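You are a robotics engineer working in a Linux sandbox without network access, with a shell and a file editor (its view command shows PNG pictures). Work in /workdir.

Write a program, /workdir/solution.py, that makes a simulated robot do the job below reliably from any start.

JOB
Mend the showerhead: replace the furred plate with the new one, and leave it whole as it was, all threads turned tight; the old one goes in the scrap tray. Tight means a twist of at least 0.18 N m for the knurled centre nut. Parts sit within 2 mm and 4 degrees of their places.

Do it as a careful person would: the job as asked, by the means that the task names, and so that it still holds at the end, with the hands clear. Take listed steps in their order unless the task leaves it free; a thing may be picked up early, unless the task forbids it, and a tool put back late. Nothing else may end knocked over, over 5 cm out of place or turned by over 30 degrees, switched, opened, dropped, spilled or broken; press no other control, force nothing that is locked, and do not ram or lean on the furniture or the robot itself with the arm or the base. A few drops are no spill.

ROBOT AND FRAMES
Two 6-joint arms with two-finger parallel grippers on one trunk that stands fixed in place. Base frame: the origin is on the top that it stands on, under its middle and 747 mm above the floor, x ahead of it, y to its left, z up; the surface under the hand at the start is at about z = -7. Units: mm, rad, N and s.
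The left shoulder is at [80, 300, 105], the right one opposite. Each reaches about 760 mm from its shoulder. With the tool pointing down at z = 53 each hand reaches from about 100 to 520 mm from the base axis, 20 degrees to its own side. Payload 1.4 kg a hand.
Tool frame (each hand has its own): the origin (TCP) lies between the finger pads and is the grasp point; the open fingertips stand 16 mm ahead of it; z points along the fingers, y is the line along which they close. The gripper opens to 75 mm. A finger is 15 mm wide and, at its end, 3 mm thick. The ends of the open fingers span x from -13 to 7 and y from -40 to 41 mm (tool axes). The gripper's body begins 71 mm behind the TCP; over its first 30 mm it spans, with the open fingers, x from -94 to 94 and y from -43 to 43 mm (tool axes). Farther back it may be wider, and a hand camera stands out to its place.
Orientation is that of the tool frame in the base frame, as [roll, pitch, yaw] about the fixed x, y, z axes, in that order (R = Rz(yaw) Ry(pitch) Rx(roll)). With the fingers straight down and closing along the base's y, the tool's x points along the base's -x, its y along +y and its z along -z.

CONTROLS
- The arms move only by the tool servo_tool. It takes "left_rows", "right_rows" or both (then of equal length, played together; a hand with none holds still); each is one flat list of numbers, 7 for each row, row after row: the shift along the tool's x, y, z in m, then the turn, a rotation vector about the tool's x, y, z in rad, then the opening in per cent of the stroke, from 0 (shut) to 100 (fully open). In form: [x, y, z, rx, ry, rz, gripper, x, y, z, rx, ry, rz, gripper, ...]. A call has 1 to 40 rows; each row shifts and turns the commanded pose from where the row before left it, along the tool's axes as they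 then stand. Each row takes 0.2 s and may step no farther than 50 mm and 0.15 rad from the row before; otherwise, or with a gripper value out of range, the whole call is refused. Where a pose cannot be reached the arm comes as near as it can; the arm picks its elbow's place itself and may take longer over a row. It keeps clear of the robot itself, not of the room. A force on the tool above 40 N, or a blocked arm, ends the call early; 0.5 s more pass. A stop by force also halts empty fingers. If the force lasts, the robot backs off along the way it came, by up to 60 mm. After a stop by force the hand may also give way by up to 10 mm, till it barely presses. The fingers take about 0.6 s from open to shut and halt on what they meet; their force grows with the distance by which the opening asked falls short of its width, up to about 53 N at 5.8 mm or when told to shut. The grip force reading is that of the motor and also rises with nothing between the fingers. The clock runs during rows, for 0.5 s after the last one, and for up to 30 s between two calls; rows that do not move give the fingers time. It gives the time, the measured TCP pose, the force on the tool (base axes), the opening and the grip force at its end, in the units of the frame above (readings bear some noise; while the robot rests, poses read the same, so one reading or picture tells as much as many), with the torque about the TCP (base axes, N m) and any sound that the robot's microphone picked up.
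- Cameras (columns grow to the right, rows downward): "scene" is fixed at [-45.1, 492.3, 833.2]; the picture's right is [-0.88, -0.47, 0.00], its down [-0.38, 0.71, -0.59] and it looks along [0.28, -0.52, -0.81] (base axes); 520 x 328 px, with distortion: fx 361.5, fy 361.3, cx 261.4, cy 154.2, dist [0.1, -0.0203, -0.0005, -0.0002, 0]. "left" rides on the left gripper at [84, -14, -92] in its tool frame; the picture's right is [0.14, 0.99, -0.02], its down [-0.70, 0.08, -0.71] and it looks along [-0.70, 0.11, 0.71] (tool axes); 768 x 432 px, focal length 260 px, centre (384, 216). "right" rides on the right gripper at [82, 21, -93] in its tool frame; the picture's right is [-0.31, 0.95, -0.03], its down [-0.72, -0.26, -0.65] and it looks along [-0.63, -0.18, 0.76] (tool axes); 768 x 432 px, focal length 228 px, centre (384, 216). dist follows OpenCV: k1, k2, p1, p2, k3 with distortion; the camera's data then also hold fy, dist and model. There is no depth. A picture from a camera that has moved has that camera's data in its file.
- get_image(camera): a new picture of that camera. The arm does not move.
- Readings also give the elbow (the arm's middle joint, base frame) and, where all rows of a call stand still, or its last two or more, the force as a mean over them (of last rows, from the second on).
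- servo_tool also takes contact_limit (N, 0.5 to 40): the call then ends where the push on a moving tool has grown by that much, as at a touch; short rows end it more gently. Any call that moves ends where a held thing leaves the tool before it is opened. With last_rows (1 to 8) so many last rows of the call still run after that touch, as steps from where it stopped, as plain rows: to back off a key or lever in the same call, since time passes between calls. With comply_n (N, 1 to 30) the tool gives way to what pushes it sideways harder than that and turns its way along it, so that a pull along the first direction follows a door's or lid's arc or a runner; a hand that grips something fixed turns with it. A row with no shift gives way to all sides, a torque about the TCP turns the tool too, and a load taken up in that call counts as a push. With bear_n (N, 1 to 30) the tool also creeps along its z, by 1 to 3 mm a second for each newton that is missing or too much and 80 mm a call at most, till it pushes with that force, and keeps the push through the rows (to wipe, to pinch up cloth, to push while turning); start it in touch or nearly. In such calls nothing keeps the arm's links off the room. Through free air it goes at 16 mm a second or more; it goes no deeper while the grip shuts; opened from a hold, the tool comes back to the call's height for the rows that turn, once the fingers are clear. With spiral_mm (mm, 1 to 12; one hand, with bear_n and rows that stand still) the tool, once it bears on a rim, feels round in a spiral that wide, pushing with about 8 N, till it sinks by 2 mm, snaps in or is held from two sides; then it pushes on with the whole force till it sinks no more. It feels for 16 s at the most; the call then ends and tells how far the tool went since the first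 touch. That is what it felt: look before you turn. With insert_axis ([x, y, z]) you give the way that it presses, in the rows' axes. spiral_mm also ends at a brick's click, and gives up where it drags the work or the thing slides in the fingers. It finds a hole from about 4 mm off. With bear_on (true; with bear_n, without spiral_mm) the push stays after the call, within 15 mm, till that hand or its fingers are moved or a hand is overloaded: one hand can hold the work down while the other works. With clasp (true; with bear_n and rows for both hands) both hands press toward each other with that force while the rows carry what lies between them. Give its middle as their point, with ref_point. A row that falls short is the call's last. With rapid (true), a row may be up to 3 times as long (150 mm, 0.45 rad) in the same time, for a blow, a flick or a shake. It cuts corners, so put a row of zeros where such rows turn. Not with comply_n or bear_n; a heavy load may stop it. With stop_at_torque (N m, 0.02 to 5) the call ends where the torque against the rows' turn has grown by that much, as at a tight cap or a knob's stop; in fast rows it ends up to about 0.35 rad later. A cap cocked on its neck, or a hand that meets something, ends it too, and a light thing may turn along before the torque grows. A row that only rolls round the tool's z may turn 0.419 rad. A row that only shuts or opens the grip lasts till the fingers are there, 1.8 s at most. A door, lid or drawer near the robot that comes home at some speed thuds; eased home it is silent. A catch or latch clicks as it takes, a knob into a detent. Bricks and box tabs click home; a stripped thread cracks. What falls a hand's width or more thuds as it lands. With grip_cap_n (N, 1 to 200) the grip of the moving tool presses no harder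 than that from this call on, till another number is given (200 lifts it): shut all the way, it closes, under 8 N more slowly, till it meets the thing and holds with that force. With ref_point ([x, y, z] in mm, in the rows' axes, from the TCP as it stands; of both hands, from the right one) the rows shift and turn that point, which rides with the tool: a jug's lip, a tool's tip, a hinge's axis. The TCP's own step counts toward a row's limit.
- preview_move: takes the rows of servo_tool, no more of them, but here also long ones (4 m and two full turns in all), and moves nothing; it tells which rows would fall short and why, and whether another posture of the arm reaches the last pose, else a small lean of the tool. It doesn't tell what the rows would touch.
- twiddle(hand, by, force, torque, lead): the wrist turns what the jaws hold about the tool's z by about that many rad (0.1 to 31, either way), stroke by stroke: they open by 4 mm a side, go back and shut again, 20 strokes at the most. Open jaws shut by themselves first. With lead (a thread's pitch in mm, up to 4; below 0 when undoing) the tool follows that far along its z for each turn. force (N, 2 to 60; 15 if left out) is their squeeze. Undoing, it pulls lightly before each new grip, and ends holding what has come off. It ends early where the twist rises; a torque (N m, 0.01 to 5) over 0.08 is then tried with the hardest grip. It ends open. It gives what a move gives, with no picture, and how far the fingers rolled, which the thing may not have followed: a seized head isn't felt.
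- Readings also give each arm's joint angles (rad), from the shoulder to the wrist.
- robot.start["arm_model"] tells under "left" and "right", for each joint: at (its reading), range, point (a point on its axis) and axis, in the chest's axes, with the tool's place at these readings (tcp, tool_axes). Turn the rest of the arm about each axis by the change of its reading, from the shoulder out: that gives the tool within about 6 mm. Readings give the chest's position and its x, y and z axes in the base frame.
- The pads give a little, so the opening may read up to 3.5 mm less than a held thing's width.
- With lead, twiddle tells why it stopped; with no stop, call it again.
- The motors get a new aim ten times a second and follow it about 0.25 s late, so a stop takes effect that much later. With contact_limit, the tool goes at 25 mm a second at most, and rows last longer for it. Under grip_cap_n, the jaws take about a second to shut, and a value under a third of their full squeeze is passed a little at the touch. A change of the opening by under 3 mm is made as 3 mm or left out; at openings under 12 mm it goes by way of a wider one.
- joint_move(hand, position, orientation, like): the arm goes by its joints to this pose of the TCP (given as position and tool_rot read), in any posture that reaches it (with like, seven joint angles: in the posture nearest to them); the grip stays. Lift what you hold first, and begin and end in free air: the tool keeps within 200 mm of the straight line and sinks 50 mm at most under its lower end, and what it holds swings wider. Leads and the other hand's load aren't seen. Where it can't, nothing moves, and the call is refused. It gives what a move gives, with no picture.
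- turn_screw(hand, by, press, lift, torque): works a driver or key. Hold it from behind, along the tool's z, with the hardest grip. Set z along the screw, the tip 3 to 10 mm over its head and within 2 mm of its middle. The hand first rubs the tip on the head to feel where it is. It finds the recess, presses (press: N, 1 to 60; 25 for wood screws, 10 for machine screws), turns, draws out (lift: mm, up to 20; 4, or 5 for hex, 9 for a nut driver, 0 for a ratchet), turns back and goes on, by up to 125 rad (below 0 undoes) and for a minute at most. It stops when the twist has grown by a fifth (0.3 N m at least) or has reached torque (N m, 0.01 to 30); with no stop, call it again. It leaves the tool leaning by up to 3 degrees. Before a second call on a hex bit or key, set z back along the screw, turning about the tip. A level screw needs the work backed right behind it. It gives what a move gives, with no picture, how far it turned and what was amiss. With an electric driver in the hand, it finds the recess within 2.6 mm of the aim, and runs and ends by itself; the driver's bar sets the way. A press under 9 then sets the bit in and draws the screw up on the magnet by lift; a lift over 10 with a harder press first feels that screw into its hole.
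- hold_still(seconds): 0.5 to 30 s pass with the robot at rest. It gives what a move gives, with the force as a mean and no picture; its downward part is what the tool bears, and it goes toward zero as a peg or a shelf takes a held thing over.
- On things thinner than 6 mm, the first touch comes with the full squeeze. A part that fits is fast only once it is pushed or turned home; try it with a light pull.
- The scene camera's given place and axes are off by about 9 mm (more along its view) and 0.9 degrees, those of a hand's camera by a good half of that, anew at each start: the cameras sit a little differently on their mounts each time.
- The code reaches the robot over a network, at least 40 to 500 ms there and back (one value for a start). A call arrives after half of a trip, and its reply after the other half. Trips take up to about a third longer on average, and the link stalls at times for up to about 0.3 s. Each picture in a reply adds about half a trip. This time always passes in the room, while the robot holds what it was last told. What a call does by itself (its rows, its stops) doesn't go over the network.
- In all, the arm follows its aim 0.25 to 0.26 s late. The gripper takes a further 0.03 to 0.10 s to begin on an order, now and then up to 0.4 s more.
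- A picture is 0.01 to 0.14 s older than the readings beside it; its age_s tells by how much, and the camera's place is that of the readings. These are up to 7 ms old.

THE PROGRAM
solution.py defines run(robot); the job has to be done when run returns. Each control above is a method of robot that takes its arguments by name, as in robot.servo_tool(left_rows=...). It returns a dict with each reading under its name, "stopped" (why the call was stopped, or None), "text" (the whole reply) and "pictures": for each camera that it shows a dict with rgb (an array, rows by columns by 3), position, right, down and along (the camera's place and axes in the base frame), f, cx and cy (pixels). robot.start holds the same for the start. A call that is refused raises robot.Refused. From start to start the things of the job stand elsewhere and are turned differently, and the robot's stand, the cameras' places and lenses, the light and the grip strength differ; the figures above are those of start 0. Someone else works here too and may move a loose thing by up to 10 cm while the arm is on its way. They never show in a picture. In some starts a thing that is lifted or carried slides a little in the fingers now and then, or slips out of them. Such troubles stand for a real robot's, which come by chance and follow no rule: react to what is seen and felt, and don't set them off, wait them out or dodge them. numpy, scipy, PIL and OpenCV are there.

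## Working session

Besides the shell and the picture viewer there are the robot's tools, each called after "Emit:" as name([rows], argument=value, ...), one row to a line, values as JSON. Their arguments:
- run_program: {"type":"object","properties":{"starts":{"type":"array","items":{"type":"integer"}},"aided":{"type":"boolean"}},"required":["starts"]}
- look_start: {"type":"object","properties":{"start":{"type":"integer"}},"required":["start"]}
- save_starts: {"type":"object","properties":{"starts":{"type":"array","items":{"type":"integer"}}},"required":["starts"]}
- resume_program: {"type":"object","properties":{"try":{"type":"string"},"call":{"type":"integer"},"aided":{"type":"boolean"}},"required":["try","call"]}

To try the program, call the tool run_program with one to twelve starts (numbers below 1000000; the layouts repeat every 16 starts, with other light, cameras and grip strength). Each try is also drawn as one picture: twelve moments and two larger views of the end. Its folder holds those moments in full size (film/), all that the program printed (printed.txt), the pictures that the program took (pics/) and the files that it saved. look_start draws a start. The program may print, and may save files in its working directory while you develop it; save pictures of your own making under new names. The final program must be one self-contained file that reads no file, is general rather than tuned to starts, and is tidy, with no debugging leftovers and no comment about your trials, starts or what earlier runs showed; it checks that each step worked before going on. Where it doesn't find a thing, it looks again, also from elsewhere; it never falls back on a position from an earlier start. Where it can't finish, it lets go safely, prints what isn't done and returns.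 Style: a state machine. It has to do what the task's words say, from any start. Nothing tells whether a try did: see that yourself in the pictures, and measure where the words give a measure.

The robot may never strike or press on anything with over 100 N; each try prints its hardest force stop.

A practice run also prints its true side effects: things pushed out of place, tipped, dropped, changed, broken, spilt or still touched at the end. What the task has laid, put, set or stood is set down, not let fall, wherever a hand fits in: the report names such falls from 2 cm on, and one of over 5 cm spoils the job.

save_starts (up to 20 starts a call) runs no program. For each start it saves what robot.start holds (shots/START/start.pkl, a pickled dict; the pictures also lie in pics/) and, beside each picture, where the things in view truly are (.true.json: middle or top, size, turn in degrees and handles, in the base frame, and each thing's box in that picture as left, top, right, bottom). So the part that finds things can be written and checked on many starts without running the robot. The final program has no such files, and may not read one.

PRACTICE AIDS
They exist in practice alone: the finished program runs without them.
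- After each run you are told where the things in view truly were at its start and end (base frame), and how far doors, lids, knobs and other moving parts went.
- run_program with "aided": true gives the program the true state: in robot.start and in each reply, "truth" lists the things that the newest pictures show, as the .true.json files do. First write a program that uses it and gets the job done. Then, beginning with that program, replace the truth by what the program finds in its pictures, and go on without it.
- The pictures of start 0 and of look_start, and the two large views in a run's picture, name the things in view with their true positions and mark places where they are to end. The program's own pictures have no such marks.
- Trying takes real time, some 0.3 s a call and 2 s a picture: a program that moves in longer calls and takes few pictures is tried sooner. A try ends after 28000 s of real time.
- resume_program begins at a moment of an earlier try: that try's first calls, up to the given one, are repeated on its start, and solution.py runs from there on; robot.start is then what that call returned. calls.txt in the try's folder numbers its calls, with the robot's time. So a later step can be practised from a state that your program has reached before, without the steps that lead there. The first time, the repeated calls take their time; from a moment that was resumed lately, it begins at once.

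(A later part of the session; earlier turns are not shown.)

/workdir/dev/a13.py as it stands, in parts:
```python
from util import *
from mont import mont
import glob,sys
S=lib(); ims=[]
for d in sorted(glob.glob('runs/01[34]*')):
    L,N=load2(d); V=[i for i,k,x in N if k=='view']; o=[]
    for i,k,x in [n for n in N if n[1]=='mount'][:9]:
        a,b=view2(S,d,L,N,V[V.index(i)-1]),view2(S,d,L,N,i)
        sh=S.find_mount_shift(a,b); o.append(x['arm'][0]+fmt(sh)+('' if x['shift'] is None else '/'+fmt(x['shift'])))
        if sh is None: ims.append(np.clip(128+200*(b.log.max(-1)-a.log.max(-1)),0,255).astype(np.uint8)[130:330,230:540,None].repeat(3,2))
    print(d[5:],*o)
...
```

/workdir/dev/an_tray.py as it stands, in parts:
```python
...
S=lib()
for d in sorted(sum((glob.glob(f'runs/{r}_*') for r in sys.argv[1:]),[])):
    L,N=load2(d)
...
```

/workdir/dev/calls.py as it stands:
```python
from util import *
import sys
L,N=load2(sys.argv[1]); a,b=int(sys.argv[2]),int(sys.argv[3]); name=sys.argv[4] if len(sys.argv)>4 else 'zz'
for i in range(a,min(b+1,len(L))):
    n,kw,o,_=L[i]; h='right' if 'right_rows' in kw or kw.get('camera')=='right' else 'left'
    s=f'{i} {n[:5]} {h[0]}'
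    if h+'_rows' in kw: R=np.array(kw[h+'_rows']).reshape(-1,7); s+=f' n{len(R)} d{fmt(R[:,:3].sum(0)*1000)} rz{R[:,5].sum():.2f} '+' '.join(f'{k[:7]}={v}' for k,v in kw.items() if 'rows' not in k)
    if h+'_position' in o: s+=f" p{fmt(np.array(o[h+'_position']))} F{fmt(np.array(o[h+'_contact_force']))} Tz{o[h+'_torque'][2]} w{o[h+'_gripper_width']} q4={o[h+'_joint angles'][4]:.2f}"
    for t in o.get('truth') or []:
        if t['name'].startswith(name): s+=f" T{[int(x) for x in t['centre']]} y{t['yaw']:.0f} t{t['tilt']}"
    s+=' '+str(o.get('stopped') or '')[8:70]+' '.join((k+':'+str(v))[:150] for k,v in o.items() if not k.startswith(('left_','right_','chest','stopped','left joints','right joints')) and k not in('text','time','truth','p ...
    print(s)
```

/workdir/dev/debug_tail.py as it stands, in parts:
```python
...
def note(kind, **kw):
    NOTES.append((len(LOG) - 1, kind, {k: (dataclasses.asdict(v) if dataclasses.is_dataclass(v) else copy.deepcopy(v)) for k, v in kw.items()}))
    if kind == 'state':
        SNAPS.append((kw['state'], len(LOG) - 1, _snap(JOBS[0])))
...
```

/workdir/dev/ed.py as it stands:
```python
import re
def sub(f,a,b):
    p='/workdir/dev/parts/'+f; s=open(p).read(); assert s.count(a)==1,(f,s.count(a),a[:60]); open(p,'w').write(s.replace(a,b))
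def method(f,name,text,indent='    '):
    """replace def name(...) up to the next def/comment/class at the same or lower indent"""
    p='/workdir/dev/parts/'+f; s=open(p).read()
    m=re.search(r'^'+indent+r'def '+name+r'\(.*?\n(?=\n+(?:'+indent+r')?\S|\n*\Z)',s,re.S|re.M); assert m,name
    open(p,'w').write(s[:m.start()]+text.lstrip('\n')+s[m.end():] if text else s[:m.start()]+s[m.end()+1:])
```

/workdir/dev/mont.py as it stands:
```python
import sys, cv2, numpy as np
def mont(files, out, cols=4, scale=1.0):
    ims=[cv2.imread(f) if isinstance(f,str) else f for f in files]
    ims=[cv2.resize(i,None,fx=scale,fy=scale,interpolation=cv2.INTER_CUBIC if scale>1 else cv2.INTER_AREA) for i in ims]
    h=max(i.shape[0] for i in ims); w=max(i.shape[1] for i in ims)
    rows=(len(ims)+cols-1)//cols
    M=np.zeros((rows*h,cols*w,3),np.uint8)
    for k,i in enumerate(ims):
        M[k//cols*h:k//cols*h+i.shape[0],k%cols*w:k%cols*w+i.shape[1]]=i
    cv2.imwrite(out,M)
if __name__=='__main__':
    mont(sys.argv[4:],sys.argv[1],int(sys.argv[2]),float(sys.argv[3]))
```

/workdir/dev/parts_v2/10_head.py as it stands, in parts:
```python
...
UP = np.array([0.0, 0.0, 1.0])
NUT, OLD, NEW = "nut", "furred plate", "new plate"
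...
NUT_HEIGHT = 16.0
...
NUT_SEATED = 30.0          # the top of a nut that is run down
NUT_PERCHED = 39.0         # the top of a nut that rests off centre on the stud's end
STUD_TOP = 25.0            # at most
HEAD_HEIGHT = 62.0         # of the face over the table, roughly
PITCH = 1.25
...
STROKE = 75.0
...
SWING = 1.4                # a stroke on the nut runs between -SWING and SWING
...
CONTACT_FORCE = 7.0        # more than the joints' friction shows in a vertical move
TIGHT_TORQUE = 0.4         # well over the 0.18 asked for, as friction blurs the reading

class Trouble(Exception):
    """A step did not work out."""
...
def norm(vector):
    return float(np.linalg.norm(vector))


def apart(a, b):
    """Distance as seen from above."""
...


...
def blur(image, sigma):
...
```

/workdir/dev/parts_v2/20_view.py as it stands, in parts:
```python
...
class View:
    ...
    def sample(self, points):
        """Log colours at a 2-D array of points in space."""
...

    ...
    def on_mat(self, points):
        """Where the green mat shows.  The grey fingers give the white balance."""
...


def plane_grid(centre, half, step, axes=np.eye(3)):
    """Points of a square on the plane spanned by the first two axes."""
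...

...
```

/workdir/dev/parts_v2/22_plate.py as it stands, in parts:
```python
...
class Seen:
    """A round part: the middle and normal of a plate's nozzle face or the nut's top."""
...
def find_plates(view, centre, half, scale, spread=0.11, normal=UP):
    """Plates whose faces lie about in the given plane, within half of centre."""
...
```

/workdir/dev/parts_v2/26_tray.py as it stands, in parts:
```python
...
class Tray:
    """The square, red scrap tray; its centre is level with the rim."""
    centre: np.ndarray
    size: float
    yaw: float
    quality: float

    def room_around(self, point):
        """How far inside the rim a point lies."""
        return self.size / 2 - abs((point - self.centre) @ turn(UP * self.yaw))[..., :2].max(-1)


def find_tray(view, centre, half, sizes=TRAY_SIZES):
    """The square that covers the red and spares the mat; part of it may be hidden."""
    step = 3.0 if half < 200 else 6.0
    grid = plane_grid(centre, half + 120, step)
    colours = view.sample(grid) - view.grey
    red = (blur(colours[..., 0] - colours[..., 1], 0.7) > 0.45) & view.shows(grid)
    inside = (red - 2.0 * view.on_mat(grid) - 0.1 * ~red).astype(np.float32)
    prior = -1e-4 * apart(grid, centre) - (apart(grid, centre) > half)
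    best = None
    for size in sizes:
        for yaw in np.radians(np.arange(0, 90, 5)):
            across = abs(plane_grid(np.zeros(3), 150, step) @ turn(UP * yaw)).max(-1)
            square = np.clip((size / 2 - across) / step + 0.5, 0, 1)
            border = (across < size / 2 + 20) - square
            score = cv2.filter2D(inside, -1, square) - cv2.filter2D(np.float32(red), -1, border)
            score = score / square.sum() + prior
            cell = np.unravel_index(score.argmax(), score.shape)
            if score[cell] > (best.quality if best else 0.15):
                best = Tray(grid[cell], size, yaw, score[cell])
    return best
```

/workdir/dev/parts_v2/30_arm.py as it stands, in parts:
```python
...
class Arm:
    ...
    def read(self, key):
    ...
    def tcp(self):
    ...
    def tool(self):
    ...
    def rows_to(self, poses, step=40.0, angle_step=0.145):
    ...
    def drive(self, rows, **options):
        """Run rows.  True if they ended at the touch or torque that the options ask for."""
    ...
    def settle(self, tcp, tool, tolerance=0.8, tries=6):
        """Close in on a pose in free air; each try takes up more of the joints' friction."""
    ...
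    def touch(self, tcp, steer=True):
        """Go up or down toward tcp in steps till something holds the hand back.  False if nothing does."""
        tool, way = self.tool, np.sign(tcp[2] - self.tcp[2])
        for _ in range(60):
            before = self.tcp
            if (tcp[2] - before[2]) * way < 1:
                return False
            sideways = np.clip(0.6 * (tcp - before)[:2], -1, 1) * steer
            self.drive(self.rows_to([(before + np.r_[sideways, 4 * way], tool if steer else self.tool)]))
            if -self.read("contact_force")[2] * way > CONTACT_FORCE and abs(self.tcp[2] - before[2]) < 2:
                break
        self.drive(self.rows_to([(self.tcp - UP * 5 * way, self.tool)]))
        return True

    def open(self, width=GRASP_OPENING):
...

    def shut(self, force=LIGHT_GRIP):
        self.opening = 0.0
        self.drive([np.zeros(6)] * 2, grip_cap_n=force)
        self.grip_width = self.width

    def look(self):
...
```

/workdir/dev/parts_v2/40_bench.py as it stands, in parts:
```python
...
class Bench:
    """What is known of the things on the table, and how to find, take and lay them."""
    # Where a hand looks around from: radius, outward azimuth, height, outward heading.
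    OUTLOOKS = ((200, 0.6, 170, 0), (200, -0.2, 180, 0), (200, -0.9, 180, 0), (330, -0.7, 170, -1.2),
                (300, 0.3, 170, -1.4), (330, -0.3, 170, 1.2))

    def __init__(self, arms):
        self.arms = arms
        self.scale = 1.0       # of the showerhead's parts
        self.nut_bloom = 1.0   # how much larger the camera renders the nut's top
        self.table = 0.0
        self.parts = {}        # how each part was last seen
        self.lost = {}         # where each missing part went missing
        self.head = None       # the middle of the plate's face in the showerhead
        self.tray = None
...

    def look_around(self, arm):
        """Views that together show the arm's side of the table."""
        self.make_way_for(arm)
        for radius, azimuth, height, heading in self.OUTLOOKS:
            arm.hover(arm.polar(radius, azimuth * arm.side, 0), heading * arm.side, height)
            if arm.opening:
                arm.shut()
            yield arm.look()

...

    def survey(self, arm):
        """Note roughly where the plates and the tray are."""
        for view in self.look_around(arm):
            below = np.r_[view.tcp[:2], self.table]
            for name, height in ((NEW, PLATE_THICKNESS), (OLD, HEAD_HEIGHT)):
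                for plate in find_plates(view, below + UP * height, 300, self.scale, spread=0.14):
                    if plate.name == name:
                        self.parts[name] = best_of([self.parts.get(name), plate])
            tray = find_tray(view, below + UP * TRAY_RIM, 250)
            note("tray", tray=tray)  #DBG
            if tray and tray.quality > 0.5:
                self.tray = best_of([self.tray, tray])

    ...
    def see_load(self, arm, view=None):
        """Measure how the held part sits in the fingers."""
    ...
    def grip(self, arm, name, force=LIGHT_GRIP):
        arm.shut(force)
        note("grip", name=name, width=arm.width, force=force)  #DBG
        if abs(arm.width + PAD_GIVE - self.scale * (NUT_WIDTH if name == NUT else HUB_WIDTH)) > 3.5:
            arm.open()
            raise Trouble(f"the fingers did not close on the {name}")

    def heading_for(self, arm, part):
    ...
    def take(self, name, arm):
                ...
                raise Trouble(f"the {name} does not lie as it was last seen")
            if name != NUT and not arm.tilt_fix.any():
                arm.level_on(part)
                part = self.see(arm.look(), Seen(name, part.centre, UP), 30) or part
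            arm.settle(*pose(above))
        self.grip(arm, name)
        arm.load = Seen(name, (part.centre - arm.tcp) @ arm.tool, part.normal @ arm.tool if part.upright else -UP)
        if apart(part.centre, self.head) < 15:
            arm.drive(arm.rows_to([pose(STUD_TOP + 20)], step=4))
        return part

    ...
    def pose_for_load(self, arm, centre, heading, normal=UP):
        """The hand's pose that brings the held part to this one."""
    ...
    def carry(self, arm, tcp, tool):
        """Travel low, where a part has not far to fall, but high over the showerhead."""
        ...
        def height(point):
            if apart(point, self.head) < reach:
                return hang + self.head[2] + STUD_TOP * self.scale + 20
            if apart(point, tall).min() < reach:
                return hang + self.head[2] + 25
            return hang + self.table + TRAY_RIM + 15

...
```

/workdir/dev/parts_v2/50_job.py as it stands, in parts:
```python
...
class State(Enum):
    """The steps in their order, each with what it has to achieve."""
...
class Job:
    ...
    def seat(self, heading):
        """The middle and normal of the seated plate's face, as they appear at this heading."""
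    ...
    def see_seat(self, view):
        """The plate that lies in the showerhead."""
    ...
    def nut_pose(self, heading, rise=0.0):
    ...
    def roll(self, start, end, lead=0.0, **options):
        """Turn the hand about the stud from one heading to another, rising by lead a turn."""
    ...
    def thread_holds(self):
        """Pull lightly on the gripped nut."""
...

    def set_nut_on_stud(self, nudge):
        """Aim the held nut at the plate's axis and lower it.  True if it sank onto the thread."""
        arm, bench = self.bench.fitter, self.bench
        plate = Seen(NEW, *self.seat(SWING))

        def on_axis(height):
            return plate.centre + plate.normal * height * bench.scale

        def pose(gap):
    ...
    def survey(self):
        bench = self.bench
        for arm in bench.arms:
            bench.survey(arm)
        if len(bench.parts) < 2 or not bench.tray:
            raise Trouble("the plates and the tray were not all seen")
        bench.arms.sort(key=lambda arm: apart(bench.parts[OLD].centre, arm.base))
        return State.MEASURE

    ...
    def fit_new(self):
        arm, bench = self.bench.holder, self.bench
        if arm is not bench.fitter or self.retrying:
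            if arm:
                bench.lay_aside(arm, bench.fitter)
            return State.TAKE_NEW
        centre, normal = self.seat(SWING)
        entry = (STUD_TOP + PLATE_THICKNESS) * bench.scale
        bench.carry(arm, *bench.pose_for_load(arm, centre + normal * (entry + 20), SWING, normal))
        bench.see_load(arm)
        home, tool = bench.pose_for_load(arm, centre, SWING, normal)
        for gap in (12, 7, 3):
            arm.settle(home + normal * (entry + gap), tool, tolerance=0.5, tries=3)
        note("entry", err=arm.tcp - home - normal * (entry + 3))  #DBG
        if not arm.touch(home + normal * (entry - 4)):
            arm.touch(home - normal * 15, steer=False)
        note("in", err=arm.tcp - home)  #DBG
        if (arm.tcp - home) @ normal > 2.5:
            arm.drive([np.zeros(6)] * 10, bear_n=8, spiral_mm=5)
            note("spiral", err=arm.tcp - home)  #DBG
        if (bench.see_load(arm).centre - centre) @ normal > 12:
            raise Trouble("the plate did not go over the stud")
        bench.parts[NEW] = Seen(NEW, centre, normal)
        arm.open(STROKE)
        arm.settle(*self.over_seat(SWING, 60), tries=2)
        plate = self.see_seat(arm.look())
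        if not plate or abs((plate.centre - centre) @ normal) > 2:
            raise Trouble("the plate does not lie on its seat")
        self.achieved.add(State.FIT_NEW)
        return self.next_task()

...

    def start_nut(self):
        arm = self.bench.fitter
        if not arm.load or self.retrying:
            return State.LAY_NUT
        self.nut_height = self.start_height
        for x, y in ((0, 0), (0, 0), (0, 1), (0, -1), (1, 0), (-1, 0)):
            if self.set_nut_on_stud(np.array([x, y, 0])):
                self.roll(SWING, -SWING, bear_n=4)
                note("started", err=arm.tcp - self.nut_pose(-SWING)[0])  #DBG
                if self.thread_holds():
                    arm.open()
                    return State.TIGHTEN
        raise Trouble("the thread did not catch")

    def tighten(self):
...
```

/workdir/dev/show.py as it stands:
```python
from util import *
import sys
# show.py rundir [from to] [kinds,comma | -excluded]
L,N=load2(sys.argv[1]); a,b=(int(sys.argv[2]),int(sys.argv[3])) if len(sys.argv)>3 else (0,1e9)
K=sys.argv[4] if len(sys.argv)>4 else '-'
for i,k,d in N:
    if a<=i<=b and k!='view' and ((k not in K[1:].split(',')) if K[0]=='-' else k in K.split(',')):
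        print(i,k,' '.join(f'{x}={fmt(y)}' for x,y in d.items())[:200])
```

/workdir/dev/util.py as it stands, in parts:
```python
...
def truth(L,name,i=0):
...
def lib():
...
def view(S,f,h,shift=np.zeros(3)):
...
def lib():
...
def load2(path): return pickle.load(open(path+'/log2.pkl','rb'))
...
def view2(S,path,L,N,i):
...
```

```bash
cd /workdir && python dev/show.py runs/025_start112 255 300 tray,lay,load,scrapped| cut -c1-120; python dev/calls.py runs/025_start112 272 299 fur | cut -c1-150 | sed 's/rz-*0.0[0-9]//; s/Tz[-0-9.]*//; s/q4=[0-9.]*//'
```

```text
277 tray tray={[238.8 -242.6 16.5] 154 1.05 0.424}
278 load load={furred plate [0.4 -0.4 19.2] [-0.01 0.00 -1.00] 1} q=0.75
292 lay name=furred plate touched=True err=[1.3 0.3 0.1]
297 tray tray={[238.8 -242.6 16.5] 154 1.05 0.577}
297 scrapped room=65.7
272 get_i r T[111, 97, 3] y164 t0 
273 servo r n1 d[-0.7 -1.0 -0.2]   p[108.0 98.9 25.5] F[-0.1 -5.3 -0.4]  w55.8  T[111, 97, 3] y164 t0 
274 servo r n2 d[0.00 0.00 0.00]  grip_ca=22.0 p[108.1 100.0 25.5] F[-0.1 1.1 1.2]  w26.0  T[111, 97, 3] y164 t0 
275 previ r n5 d[329.8 -192.6 5.3] rz1.13  T[111, 97, 3] y164 t0 every row is in reach:
276 servo r n34 d[220.1 -265.2 -45.4] rz1.13  p[237.5 -238.7 54.8] F[0.9 1.9 -1.4]  w26.0  T[237, -238, 40] y99 t1 
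277 get_i r T[237, -238, 40] y99 t1 
278 get_i r T[237, -238, 40] y99 t1 
279 servo r n1 d[-0.2 -3.8 1.0]   p[239.3 -242.3 54.8] F[0.5 1.2 -1.3]  w26.0  T[238, -242, 40] y98 t1 
280 servo r n1 d[0.2 0.1 4.0]   p[240.9 -242.2 53.8] F[0.80 0.80 0.10]  w26.0  T[240, -242, 39] y98 t1 
281 servo r n1 d[1.0 0.2 4.0]   p[239.3 -243.0 49.2] F[1.1 1.2 1.4]  w26.0  T[238, -243, 35] y98 t1 
282 servo r n1 d[0.1 0.5 4.0]   p[239.0 -242.3 47.0] F[-1.4 1.6 -0.1]  w26.0  T[238, -242, 33] y98 t1 
283 servo r n1 d[0.1 -0.0 4.0]   p[240.1 -242.0 44.3] F[0.3 0.6 1.5]  w26.0  T[239, -242, 30] y98 t1 
284 servo r n1 d[0.7 0.0 4.0]   p[238.9 -242.2 39.5] F[-2.9 -0.2 -1.7]  w26.0  T[238, -242, 25] y98 t1 
285 servo r n1 d[0.0 -0.1 4.0]   p[239.4 -241.5 35.7] F[-0.1 0.2 1.2]  w26.0  T[239, -242, 22] y98 t1 
286 servo r n1 d[0.4 -0.4 4.0]   p[238.5 -241.6 32.6] F[0.00 -0.40 0.20]  w26.0  T[238, -242, 18] y98 t1 
287 servo r n1 d[-0.1 -0.5 4.0]   p[237.6 -242.1 28.0] F[0.8 -0.6 1.7]  w26.0  T[237, -243, 14] y98 t1 
288 servo r n1 d[-0.7 -0.4 4.0]   p[239.7 -241.8 23.8] F[0.30 0.40 0.50]  w26.0  T[239, -242, 10] y98 t1 
289 servo r n1 d[0.5 -0.2 4.0]   p[240.0 -241.5 21.8] F[1.2 0.9 2.3]  w26.0  T[239, -242, 8] y98 t1 
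290 servo r n1 d[0.8 -0.3 4.0]   p[240.4 -241.9 20.8] F[1.7 2.6 5.4]  w26.0  T[240, -242, 7] y97 t0 
291 servo r n1 d[1.0 0.0 4.0]   p[240.3 -241.6 20.5] F[0.2 0.9 12.1]  w26.0  T[240, -242, 7] y97 t0 
292 servo r n1 d[-0.1 0.1 -5.0]   p[240.3 -241.9 20.8] F[0.0 0.4 6.6]  w26.0  T[240, -242, 7] y97 t0 
293 servo r n1 d[0.00 0.00 0.00]   p[238.7 -241.5 20.7] F[1.3 0.7 7.3]  w55.9  T[242, -255, 7] y98 t0 
294 servo r n3 d[-0.7 0.7 -45.0]   p[236.0 -244.4 55.3] F[-0.7 0.6 -1.9]  w55.9  T[242, -255, 7] y98 t0 
295 previ r n5 d[5.9 -23.8 45.8]   T[242, -255, 7] y98 t0 every row is in reach:
296 servo r n6 d[-2.3 0.9 -6.2]   p[242.0 -240.9 68.6] F[0.2 -0.2 1.2]  w55.9  T[242, -255, 7] y98 t0 
297 get_i r T[242, -255, 7] y98 t0 
298 servo r n15 d[-3.9 -192.7 -95.3] rz1.01  p[210.5 -428.4 158.0] F[-1.2 2.6 -2.2]  w55.9  T[242, -255, 7] y98 t0 
299 previ l n5 d[77.5 -114.8 154.3] rz0.64  T[242, -255, 7] y98 t0 left hand would fall short:row 3, 4, 5 (row 3: the arm would meet the robot's body;
```

```bash
cd /workdir && cat > dev/t_tray.py <<'E'
from util import *
import glob,sys
S=lib(); D=[]
for d in sorted(sum((glob.glob(f'runs/{r}_*') for r in ('025','029')),[])):
    L,N=load2(d)
    j=[j for j,t,k in N if t=='scrapped'][0]; jl=[x for x,t,k in N if t=='lay' and x<j][-1]
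    i,tr=[(x,k['tray']) for x,t,k in N if t=='tray' and x<jl][-1]
    ju=[x for x,t,k in N if t=='state' and k['state']=='UNSCREW'][0]
    i0,tr0=[(x,k['tray']) for x,t,k in N if t=='tray' and x<ju][-1]
    ld=[k['load'] for x,t,k in N if t=='load' and x<jl][-1]
    v=view2(S,d,L,N,i); P=truth(L,'furred plate',i); T=truth(L,'scrap tray',i)
    D.append((view2(S,d,L,N,i0),tr0['centre'],v,tr['centre'],v.tcp+v.tool@ld['centre']+np.array(T['centre'])-P['centre'],T['size'][0]))
src=open('dev/parts/26_tray.py').read()
for name,subs in [('base',[]),('mat1',[('2.0 * view','1.0 * view')]),('mat1,0',[('2.0 * view','1.0 * view'),('- 0.1 * ~red','')]),('mat.6,0',[('2.0 * view','0.6 * view'),('- 0.1 * ~red','')])]:
    s=src
    for a,b in subs: assert a in s; s=s.replace(a,b)
    exec(s,S.__dict__); R=[]
    for v0,c0,v,c,tc,sz in D:
        t0=S.find_tray(v0,c0,130); t=S.find_tray(v,c,130,[t0.size])
        R.append([t0.size-sz,*((t.centre-tc)*[1,1,0]@v.tool)[:2],t0.quality,t.quality])
    R=np.array(R); print(name,R.mean(0),R.min(0),R.max(0))
E
python dev/t_tray.py
```

```text
base [-8.3   4.41 -0.08  0.86  0.36] [-15.     0.84  -3.07   0.77   0.16] [-2.   10.35  3.07  0.94  0.54]
mat1 [-8.    4.27 -0.12  0.86  0.36] [-15.     0.84  -3.07   0.77   0.16] [-2.   10.35  3.07  0.94  0.54]
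mat1,0 [-7.7   4.19 -0.25  0.87  0.42] [-13.     0.84  -3.07   0.79   0.26] [-2.   10.35  2.6   0.94  0.58]
mat.6,0 [-7.7   4.19 -0.25  0.87  0.42] [-13.     0.84  -3.07   0.79   0.26] [-2.   10.35  2.6   0.95  0.58]
```

```bash
cd /workdir && python - <<'E'
s=open('dev/t_tray.py').read()
a=s.index("for name,subs in"); b=s.index("    s=src")
s=s[:a]+"""A=[('2.0 * view','1.0 * view'),('- 0.1 * ~red','')]
B=[('red = (blur(colours[..., 0] - colours[..., 1], 0.7) > 0.45)','red = (colours[..., 0] - colours[..., 1] > 0.35)')]
C=[('red = (blur(colours[..., 0] - colours[..., 1], 0.7) > 0.45)','red = (colours[..., 0] - colours[..., 1] > 0.45)')]
E=[('(size / 2 - across) / step + 0.5','(size / 2 - across) / 9 + 0.5')]
F=[('(size / 2 - across) / step + 0.5','(size / 2 - across) / 15 + 0.5')]
for name,subs in [('B',A+B),('C',A+C),('E',A+E),('BE',A+B+E),('F',A+F)]:
"""+s[b:]+"""
from mont import mont
ims=[]
for v0,c0,v,c,tc,sz in [D[k] for k in (3,9,10,14)]:
    for vv,cc in((v0,c0),(v,np.r_[tc[:2],c[2]])):
        g=S.plane_grid(cc,120,1.); im=np.exp(vv.sample(g))-8; col=vv.sample(g)-vv.grey; r=col[...,0]-col[...,1]>.45
        im=np.uint8(im[...,::-1]).copy(); im[cv2.Canny(np.uint8(r)*255,50,100)>0]=(0,255,255); cv2.circle(im,(120,120),int(sz/2),(255,255,0),1); ims.append(im)
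mont(ims,'dev/m1.png',4,1.2)
"""
open('dev/t_tray.py','w').write(s)
E
python dev/t_tray.py
```

```text
B [-7.4   4.42 -0.59  0.87  0.42] [-13.     0.84  -4.03   0.8    0.26] [-2.   14.99  2.6   0.95  0.58]
C [-7.7   4.34 -0.41  0.87  0.42] [-13.     0.84  -3.27   0.79   0.26] [-2.   10.35  2.6   0.95  0.58]
E [-9.2   4.36 -0.53  0.84  0.39] [-17.     0.84  -3.07   0.77   0.22] [-4.    9.31  3.07  0.91  0.52]
BE [-8.    4.53 -0.86  0.84  0.4 ] [-17.     0.84  -4.03   0.77   0.24] [-2.   14.99  2.6   0.91  0.55]
F [-10.7    5.57  -0.53   0.81   0.35] [-17.     0.84  -3.07   0.75   0.2 ] [-4.   13.47  4.08  0.86  0.5 ]
```

View /workdir/dev/m1.png

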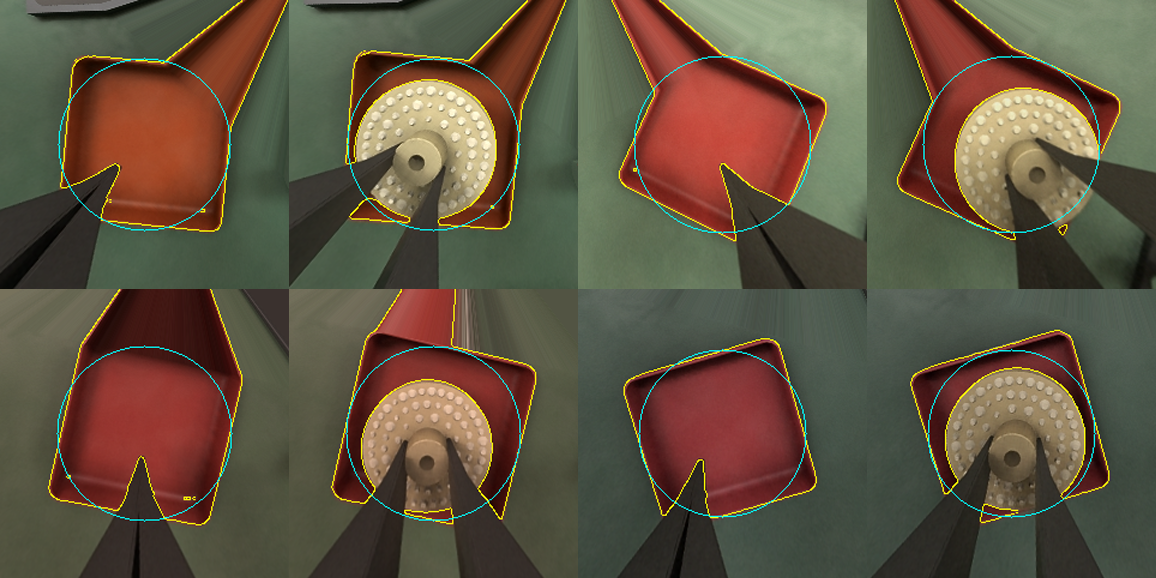

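```bash
cd /workdir && python - <<'E'
s=open('dev/t_tray.py').read()
a=s.index("B=[("); b=s.index("    s=src"); c=s.index('from mont')
s=s[:a]+"""G=[('    best = None\\n','    trays = []\\n'),('''            if score[cell] > (best.quality if best else 0.15):
                best = Tray(grid[cell], size, yaw, score[cell])
    return best''','''            if score[cell] > 0.15:
                trays.append(Tray(grid[cell], size, yaw, score[cell]))
    return max(trays, key=lambda tray: tray.quality * tray.size ** 2, default=None)''')]
H=[('2.0 * view','1.0 * view')]
for name,subs in [('G',G),('AG',A+G)]:
"""+s[b:c]+"""
for d in sorted(sum((glob.glob(f'runs/{r}_*') for r in ('025','029')),[])):
    L,N=load2(d); T=np.array(truth(L,'scrap tray')['centre']); jm=[x for x,t,k in N if t=='state'][2]; o=[]
    for i,k,x in N:
        if k=='tray' and i<=jm:
            v=view2(S,d,L,N,i); t=S.find_tray(v,np.r_[v.tcp[:2],25],250)
            if t and t.quality>.4: o.append((round(t.quality,2),int(S.apart(t.centre,T))))
    print(d[5:],*['%.2f/%d'%x for x in sorted(o)[::-1]])
"""
open('dev/t_tray.py','w').write(s)
E
python dev/t_tray.py
```

```text
G [-4.1   2.85 -0.55  0.83  0.39] [-11.     0.79  -3.07   0.75   0.24] [2.   6.31 1.96 0.94 0.54]
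AG [-3.5   2.85 -0.55  0.84  0.44] [-11.     0.79  -3.07   0.77   0.31] [2.   6.31 1.96 0.94 0.58]
025_start112 0.85/12 0.78/1 0.72/7 0.69/10
025_start113 0.88/27 0.85/8 0.79/5 0.73/22 0.44/59 0.40/11
025_start128 0.86/4 0.82/15 0.78/7 0.73/11
025_start134 0.77/10 0.60/0 0.57/12
025_start137 0.87/13 0.86/10 0.83/12 0.79/12 0.72/20
025_start139 0.91/19 0.88/24 0.87/22 0.87/4 0.50/24
025_start143 0.87/2 0.86/20 0.86/15 0.81/8 0.68/29
025_start2 0.88/4 0.85/20 0.85/14 0.54/14
029_start3203 0.88/14 0.82/26 0.82/7 0.74/11
029_start3204 0.83/15 0.82/60 0.73/15 0.59/14
029_start3205 0.82/16 0.81/14 0.81/4 0.77/5 0.67/25
029_start3206 0.88/12 0.86/17 0.75/5 0.54/6 0.45/13
029_start3207 0.90/14 0.85/6 0.83/26 0.71/3 0.52/33
029_start3208 0.87/44 0.85/7 0.84/17 0.81/8 0.78/24
029_start3209 0.84/11 0.83/19 0.83/12 0.82/11 0.80/11
029_start3210 0.91/10 0.88/14 0.85/13 0.84/7 0.81/15
029_start3211 0.90/19 0.90/16 0.89/5 0.87/20 0.58/24
029_start3212 0.88/3 0.86/9 0.85/23 0.70/2
029_start3213 0.87/4 0.86/23 0.81/8 0.80/5 0.77/11
029_start3214 0.91/2 0.90/11 0.87/17 0.70/13 0.59/10
```

```bash
cd /workdir/dev && python - <<'E'
from ed import *
f='26_tray.py'
sub(f,"inside = (red - 2.0 * view.on_mat(grid) - 0.1 * ~red).astype(np.float32)","inside = np.float32(red) - view.on_mat(grid)")
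sub(f,'    best = None\n','    trays = []\n')
sub(f,'''            if score[cell] > (best.quality if best else 0.15):
                best = Tray(grid[cell], size, yaw, score[cell])
    return best''','''            if score[cell] > 0.15:
                trays.append(Tray(grid[cell], size, yaw, score[cell]))
    return max(trays, key=lambda tray: tray.quality * tray.size ** 2, default=None)''')
E
cd /workdir && cat > dev/t_survey.py <<'E'
from util import *
import glob,sys
S=lib()
for d in sorted(sum((glob.glob(f'runs/{r}_*') for r in sys.argv[1:]),[])):
    L,N=load2(d); o={S.NEW:[],S.OLD:[]}; P={n:np.array(truth(L,n)['centre']) for n in o}
    for n,i in enumerate([i for i,k,x in N if k=='tray'][:12]):
        v=view2(S,d,L,N,i)
        for name,h in((S.NEW,6),(S.OLD,62)):
            for p in S.find_plates(v,np.r_[v.tcp[:2],h],300,1.,spread=.14):
                if p.name==name: o[name].append('%d:%.2f'%(n,p.quality)+('!' if S.apart(p.centre,P[name])>40 else ''))
    print(d[9:],'old',P[S.OLD][:2],*o[S.OLD],'| new',P[S.NEW][:2],*o[S.NEW])
E
python dev/t_survey.py 025 029
```

```text
start112 old [253. 119.] 1:0.75 2:0.56 3:0.82 | new [214. 308.] 0:0.54 1:1.00 2:0.50 4:0.97 5:0.93
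start113 old [290. 218.] 1:0.68 2:0.54 5:0.85 | new [252. 413.] 0:1.00 1:0.97 4:0.44 5:0.74
start128 old [253. 119.] 1:0.74 2:0.60 3:0.83 | new [214. 308.] 0:0.57 1:1.00 2:0.50 4:0.97
start134 old [238.  51.] 1:0.71 2:0.53 3:0.69 | new [299. 199.] 1:0.97 2:0.97 4:0.96 5:0.92
start137 old [299.  79.] 1:0.68 3:0.79 | new [165.  -6.] 2:0.96 3:0.92 8:0.97 9:0.94
start139 old [371.  72.] 3:0.75 | new [250. 211.] 1:1.00 2:0.99 4:0.75 5:1.00
start143 old [351. 128.] 3:0.90 5:0.44 | new [199. 216.] 1:0.92 2:1.00 5:0.68
start2 old [260. 147.] 1:0.82 2:0.65 | new [307. 363.] 0:0.99 1:0.97 2:0.47 4:0.97 5:0.85
start3203 old [272. 139.] 1:0.60 2:0.50 3:0.88 | new [294. 317.] 0:0.97 1:0.97 2:0.96 4:0.97 5:0.92
start3204 old [398. 218.] | new [208. 326.] 0:0.78 1:0.90 4:0.83
start3205 old [351.  75.] 3:0.78 | new [277. 281.] 0:0.81 1:1.00 2:0.97 4:0.97 5:0.97
start3206 old [238.  51.] 1:0.72 2:0.54 3:0.75 | new [299. 199.] 1:0.97 2:0.96 4:0.93 5:0.82
start3207 old [375.  77.] 3:0.89 | new [455. 245.] 0:0.96 2:0.90 5:0.97
start3208 old [332.  44.] 1:0.49 3:0.57 | new [305. 233.] 0:0.46 1:0.96 2:0.92 4:0.71 5:1.00
start3209 old [299.  79.] 1:0.51 3:0.67 | new [165.  -6.] 1:0.89 2:0.94 7:0.54 8:0.96
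start3210 old [339.  22.] 3:0.65 | new [149. 156.] 2:0.96 3:0.68 8:0.71
start3211 old [371.  72.] 3:0.72 | new [250. 211.] 1:1.00 2:0.99 4:0.94 5:1.00
start3212 old [347.  77.] 3:0.79 | new [ 235. -196.] 7:1.00 8:0.99 11:0.56
start3213 old [360.  25.] 1:0.46 3:0.56 | new [299. 190.] 1:0.96 2:0.83 3:0.46 4:0.58 5:0.82
start3214 old [323.  28.] 1:0.61 3:0.71 | new [284. 190.] 1:0.99 2:0.97 4:0.96 5:0.86
```

```bash
cd /workdir/dev && python - <<'E'
from ed import *
sub('10_head.py','''NUT_PERCHED = 39.0         # the top of a nut that rests off centre on the stud's end
STUD_TOP = 25.0            # at most
''','''STUD_TOP = 23.0
NUT_PERCHED = STUD_TOP + NUT_HEIGHT   # the top of one that rests off centre on the stud
''')
sub('10_head.py','''TIGHT_TORQUE = 0.4 ''','''NUDGES = np.array([(x, y, 0.0) for x, y in (   # shifts of the aim, from try to try
    (0, 0), (0, 0), (0, 0), (0, 1), (0, -1), (1, 0), (-1, 0), (1, 1), (-1, -1), (1, -1), (-1, 1))])
TIGHT_TORQUE = 0.4 ''')
f='30_arm.py'
sub(f,'''            if -self.read("contact_force")[2] * way > CONTACT_FORCE and abs(self.tcp[2] - before[2]) < 2:
                break
        self.drive(self.rows_to([(self.tcp - UP * 5 * way, self.tool)]))
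''','''            resistance = -self.read("contact_force")[2] * way
            if resistance > CONTACT_FORCE and abs(self.tcp[2] - before[2]) < 2:
                break
        self.drive(self.rows_to([(self.tcp - UP * way * 0.8 * resistance, self.tool)]))
''')
sub(f,'''    def shut(self''','''    def let_go(self):
        """Open just enough, lest a fingertip drag the part along, and rise clear of it."""
        self.open(self.width + 10)
        self.settle(self.tcp + UP * 45, self.tool, tries=1)

    def shut(self''')
f='40_bench.py'
sub(f,'''        arm.open()
        arm.settle(arm.tcp + UP * 45, tool, tries=1)
''','''        arm.let_go()
''')
sub(f,'pose(STUD_TOP + 20)','pose(STUD_TOP + 22)')
sub(f,'STUD_TOP * self.scale + 20','STUD_TOP * self.scale + 22')
sub(f,'''(330, -0.3, 170, 1.2))
''','''(330, -0.3, 170, 1.2))
    FAR_OUTLOOKS = ((310, 0.25, 160, 0), (320, -0.25, 160, 0), (370, -0.65, 150, 0), (370, -1.0, 150, 0))
''')
sub(f,'''    def look_around(self, arm):''','''    def look_around(self, arm, far=False):''')
sub(f,'''in self.OUTLOOKS:''','''in self.OUTLOOKS + (self.FAR_OUTLOOKS if far else ()):''')
sub(f,'''    def survey(self, arm):
        """Note roughly where the plates and the tray are."""
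        for view in self.look_around(arm):''','''    def survey(self, arm, far):
        """Note roughly where the plates and the tray are."""
        for view in self.look_around(arm, far):''')
sub(f,'''            for view in self.look_around(arm):
                yield from''','''            for view in self.look_around(arm, far=True):
                yield from''')
f='50_job.py'
sub(f,'bench.survey(arm)','bench.survey(arm, far=self.retrying)')
method(f,'set_nut_on_stud','''
    def set_nut_on_stud(self):
        """Aim the held nut at the plate's axis and lower it, till it shows sunk onto the thread."""
        arm, bench = self.bench.fitter, self.bench
        plate = Seen(NEW, *self.seat(SWING))

        def on_axis(height):
            return plate.centre + plate.normal * height * bench.scale

        def pose(gap, nudge=0.0):
            return bench.pose_for_load(arm, on_axis(NUT_PERCHED + gap) + nudge, SWING, plate.normal)

        bench.carry(arm, *pose(22))
        for gap in (12, 7):
            view = arm.look()
            plate = self.see_seat(view) or plate
            bench.see_load(arm, view)
            arm.settle(*pose(gap), tolerance=0.5, tries=3)
        for nudge in NUDGES:
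            arm.settle(*pose(2, nudge), tolerance=0.5, tries=4)
            arm.touch(pose(-15, nudge)[0])
            view = arm.look()
            plate = self.see_seat(view) or plate
            ray = bench.see_load(arm, view).centre - view.origin
            # By how much the ray to the nut has to be stretched to reach either height.
            sunk, perched = ((on_axis(height) - view.origin) @ plate.normal / (ray @ plate.normal)
                             for height in (self.start_height, NUT_PERCHED))
            note("on", err=(view.origin + ray * sunk - on_axis(self.start_height)) @ arm.tool, sunk=sunk, perched=perched)  #DBG
            if abs(sunk - 1) < 0.022 and norm(view.origin + ray * sunk - on_axis(self.start_height)) < 2:
                return
            if abs(perched - 1) > 0.06:
                raise Trouble("the nut sits askew in the fingers")
            bench.nut_bloom *= np.sqrt(perched)
        raise Trouble("the nut does not find its stud")
''')
method(f,'start_nut','''
    def start_nut(self):
        arm = self.bench.fitter
        if not arm.load or self.retrying:
            return State.LAY_NUT
        self.set_nut_on_stud()
        self.nut_height = self.start_height
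        self.roll(SWING, -SWING, bear_n=4)
        note("started", err=arm.tcp - self.nut_pose(-SWING)[0])  #DBG
        if not self.thread_holds():
            raise Trouble("the thread did not catch")
        arm.open()
        return State.TIGHTEN
''')
s=open('parts/'+f).read()
a=s.index('        for gap in (12, 7, 3):'); b=s.index('        plate = self.see_seat(arm.look())')
s=s[:a]+'''        for gap in (14, 8):
            arm.settle(home + normal * (entry + gap), tool, tolerance=0.5, tries=3)
        for aim in home + 1.5 * NUDGES:
            arm.settle(aim + normal * (entry + 3), tool, tolerance=0.5, tries=4)
            if not arm.touch(aim + normal * (entry - 4)):
                arm.touch(aim - normal * 15, steer=False)
            note("in", err=arm.tcp - home)  #DBG
            if (arm.tcp - home) @ normal < 12:
                break
        else:
            raise Trouble("the plate did not go over the stud")
        bench.parts[NEW] = Seen(NEW, centre, normal)
        arm.let_go()
        arm.open(STROKE)
'''+s[b:]
s=s.replace('centre + normal * (entry + 20)','centre + normal * (entry + 22)')
open('parts/'+f,'w').write(s)
E
cd /workdir
dev/build.sh && python dev/smoke.py 100
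```

```text
1532 solution.py
undefined set()
replayed 101
```

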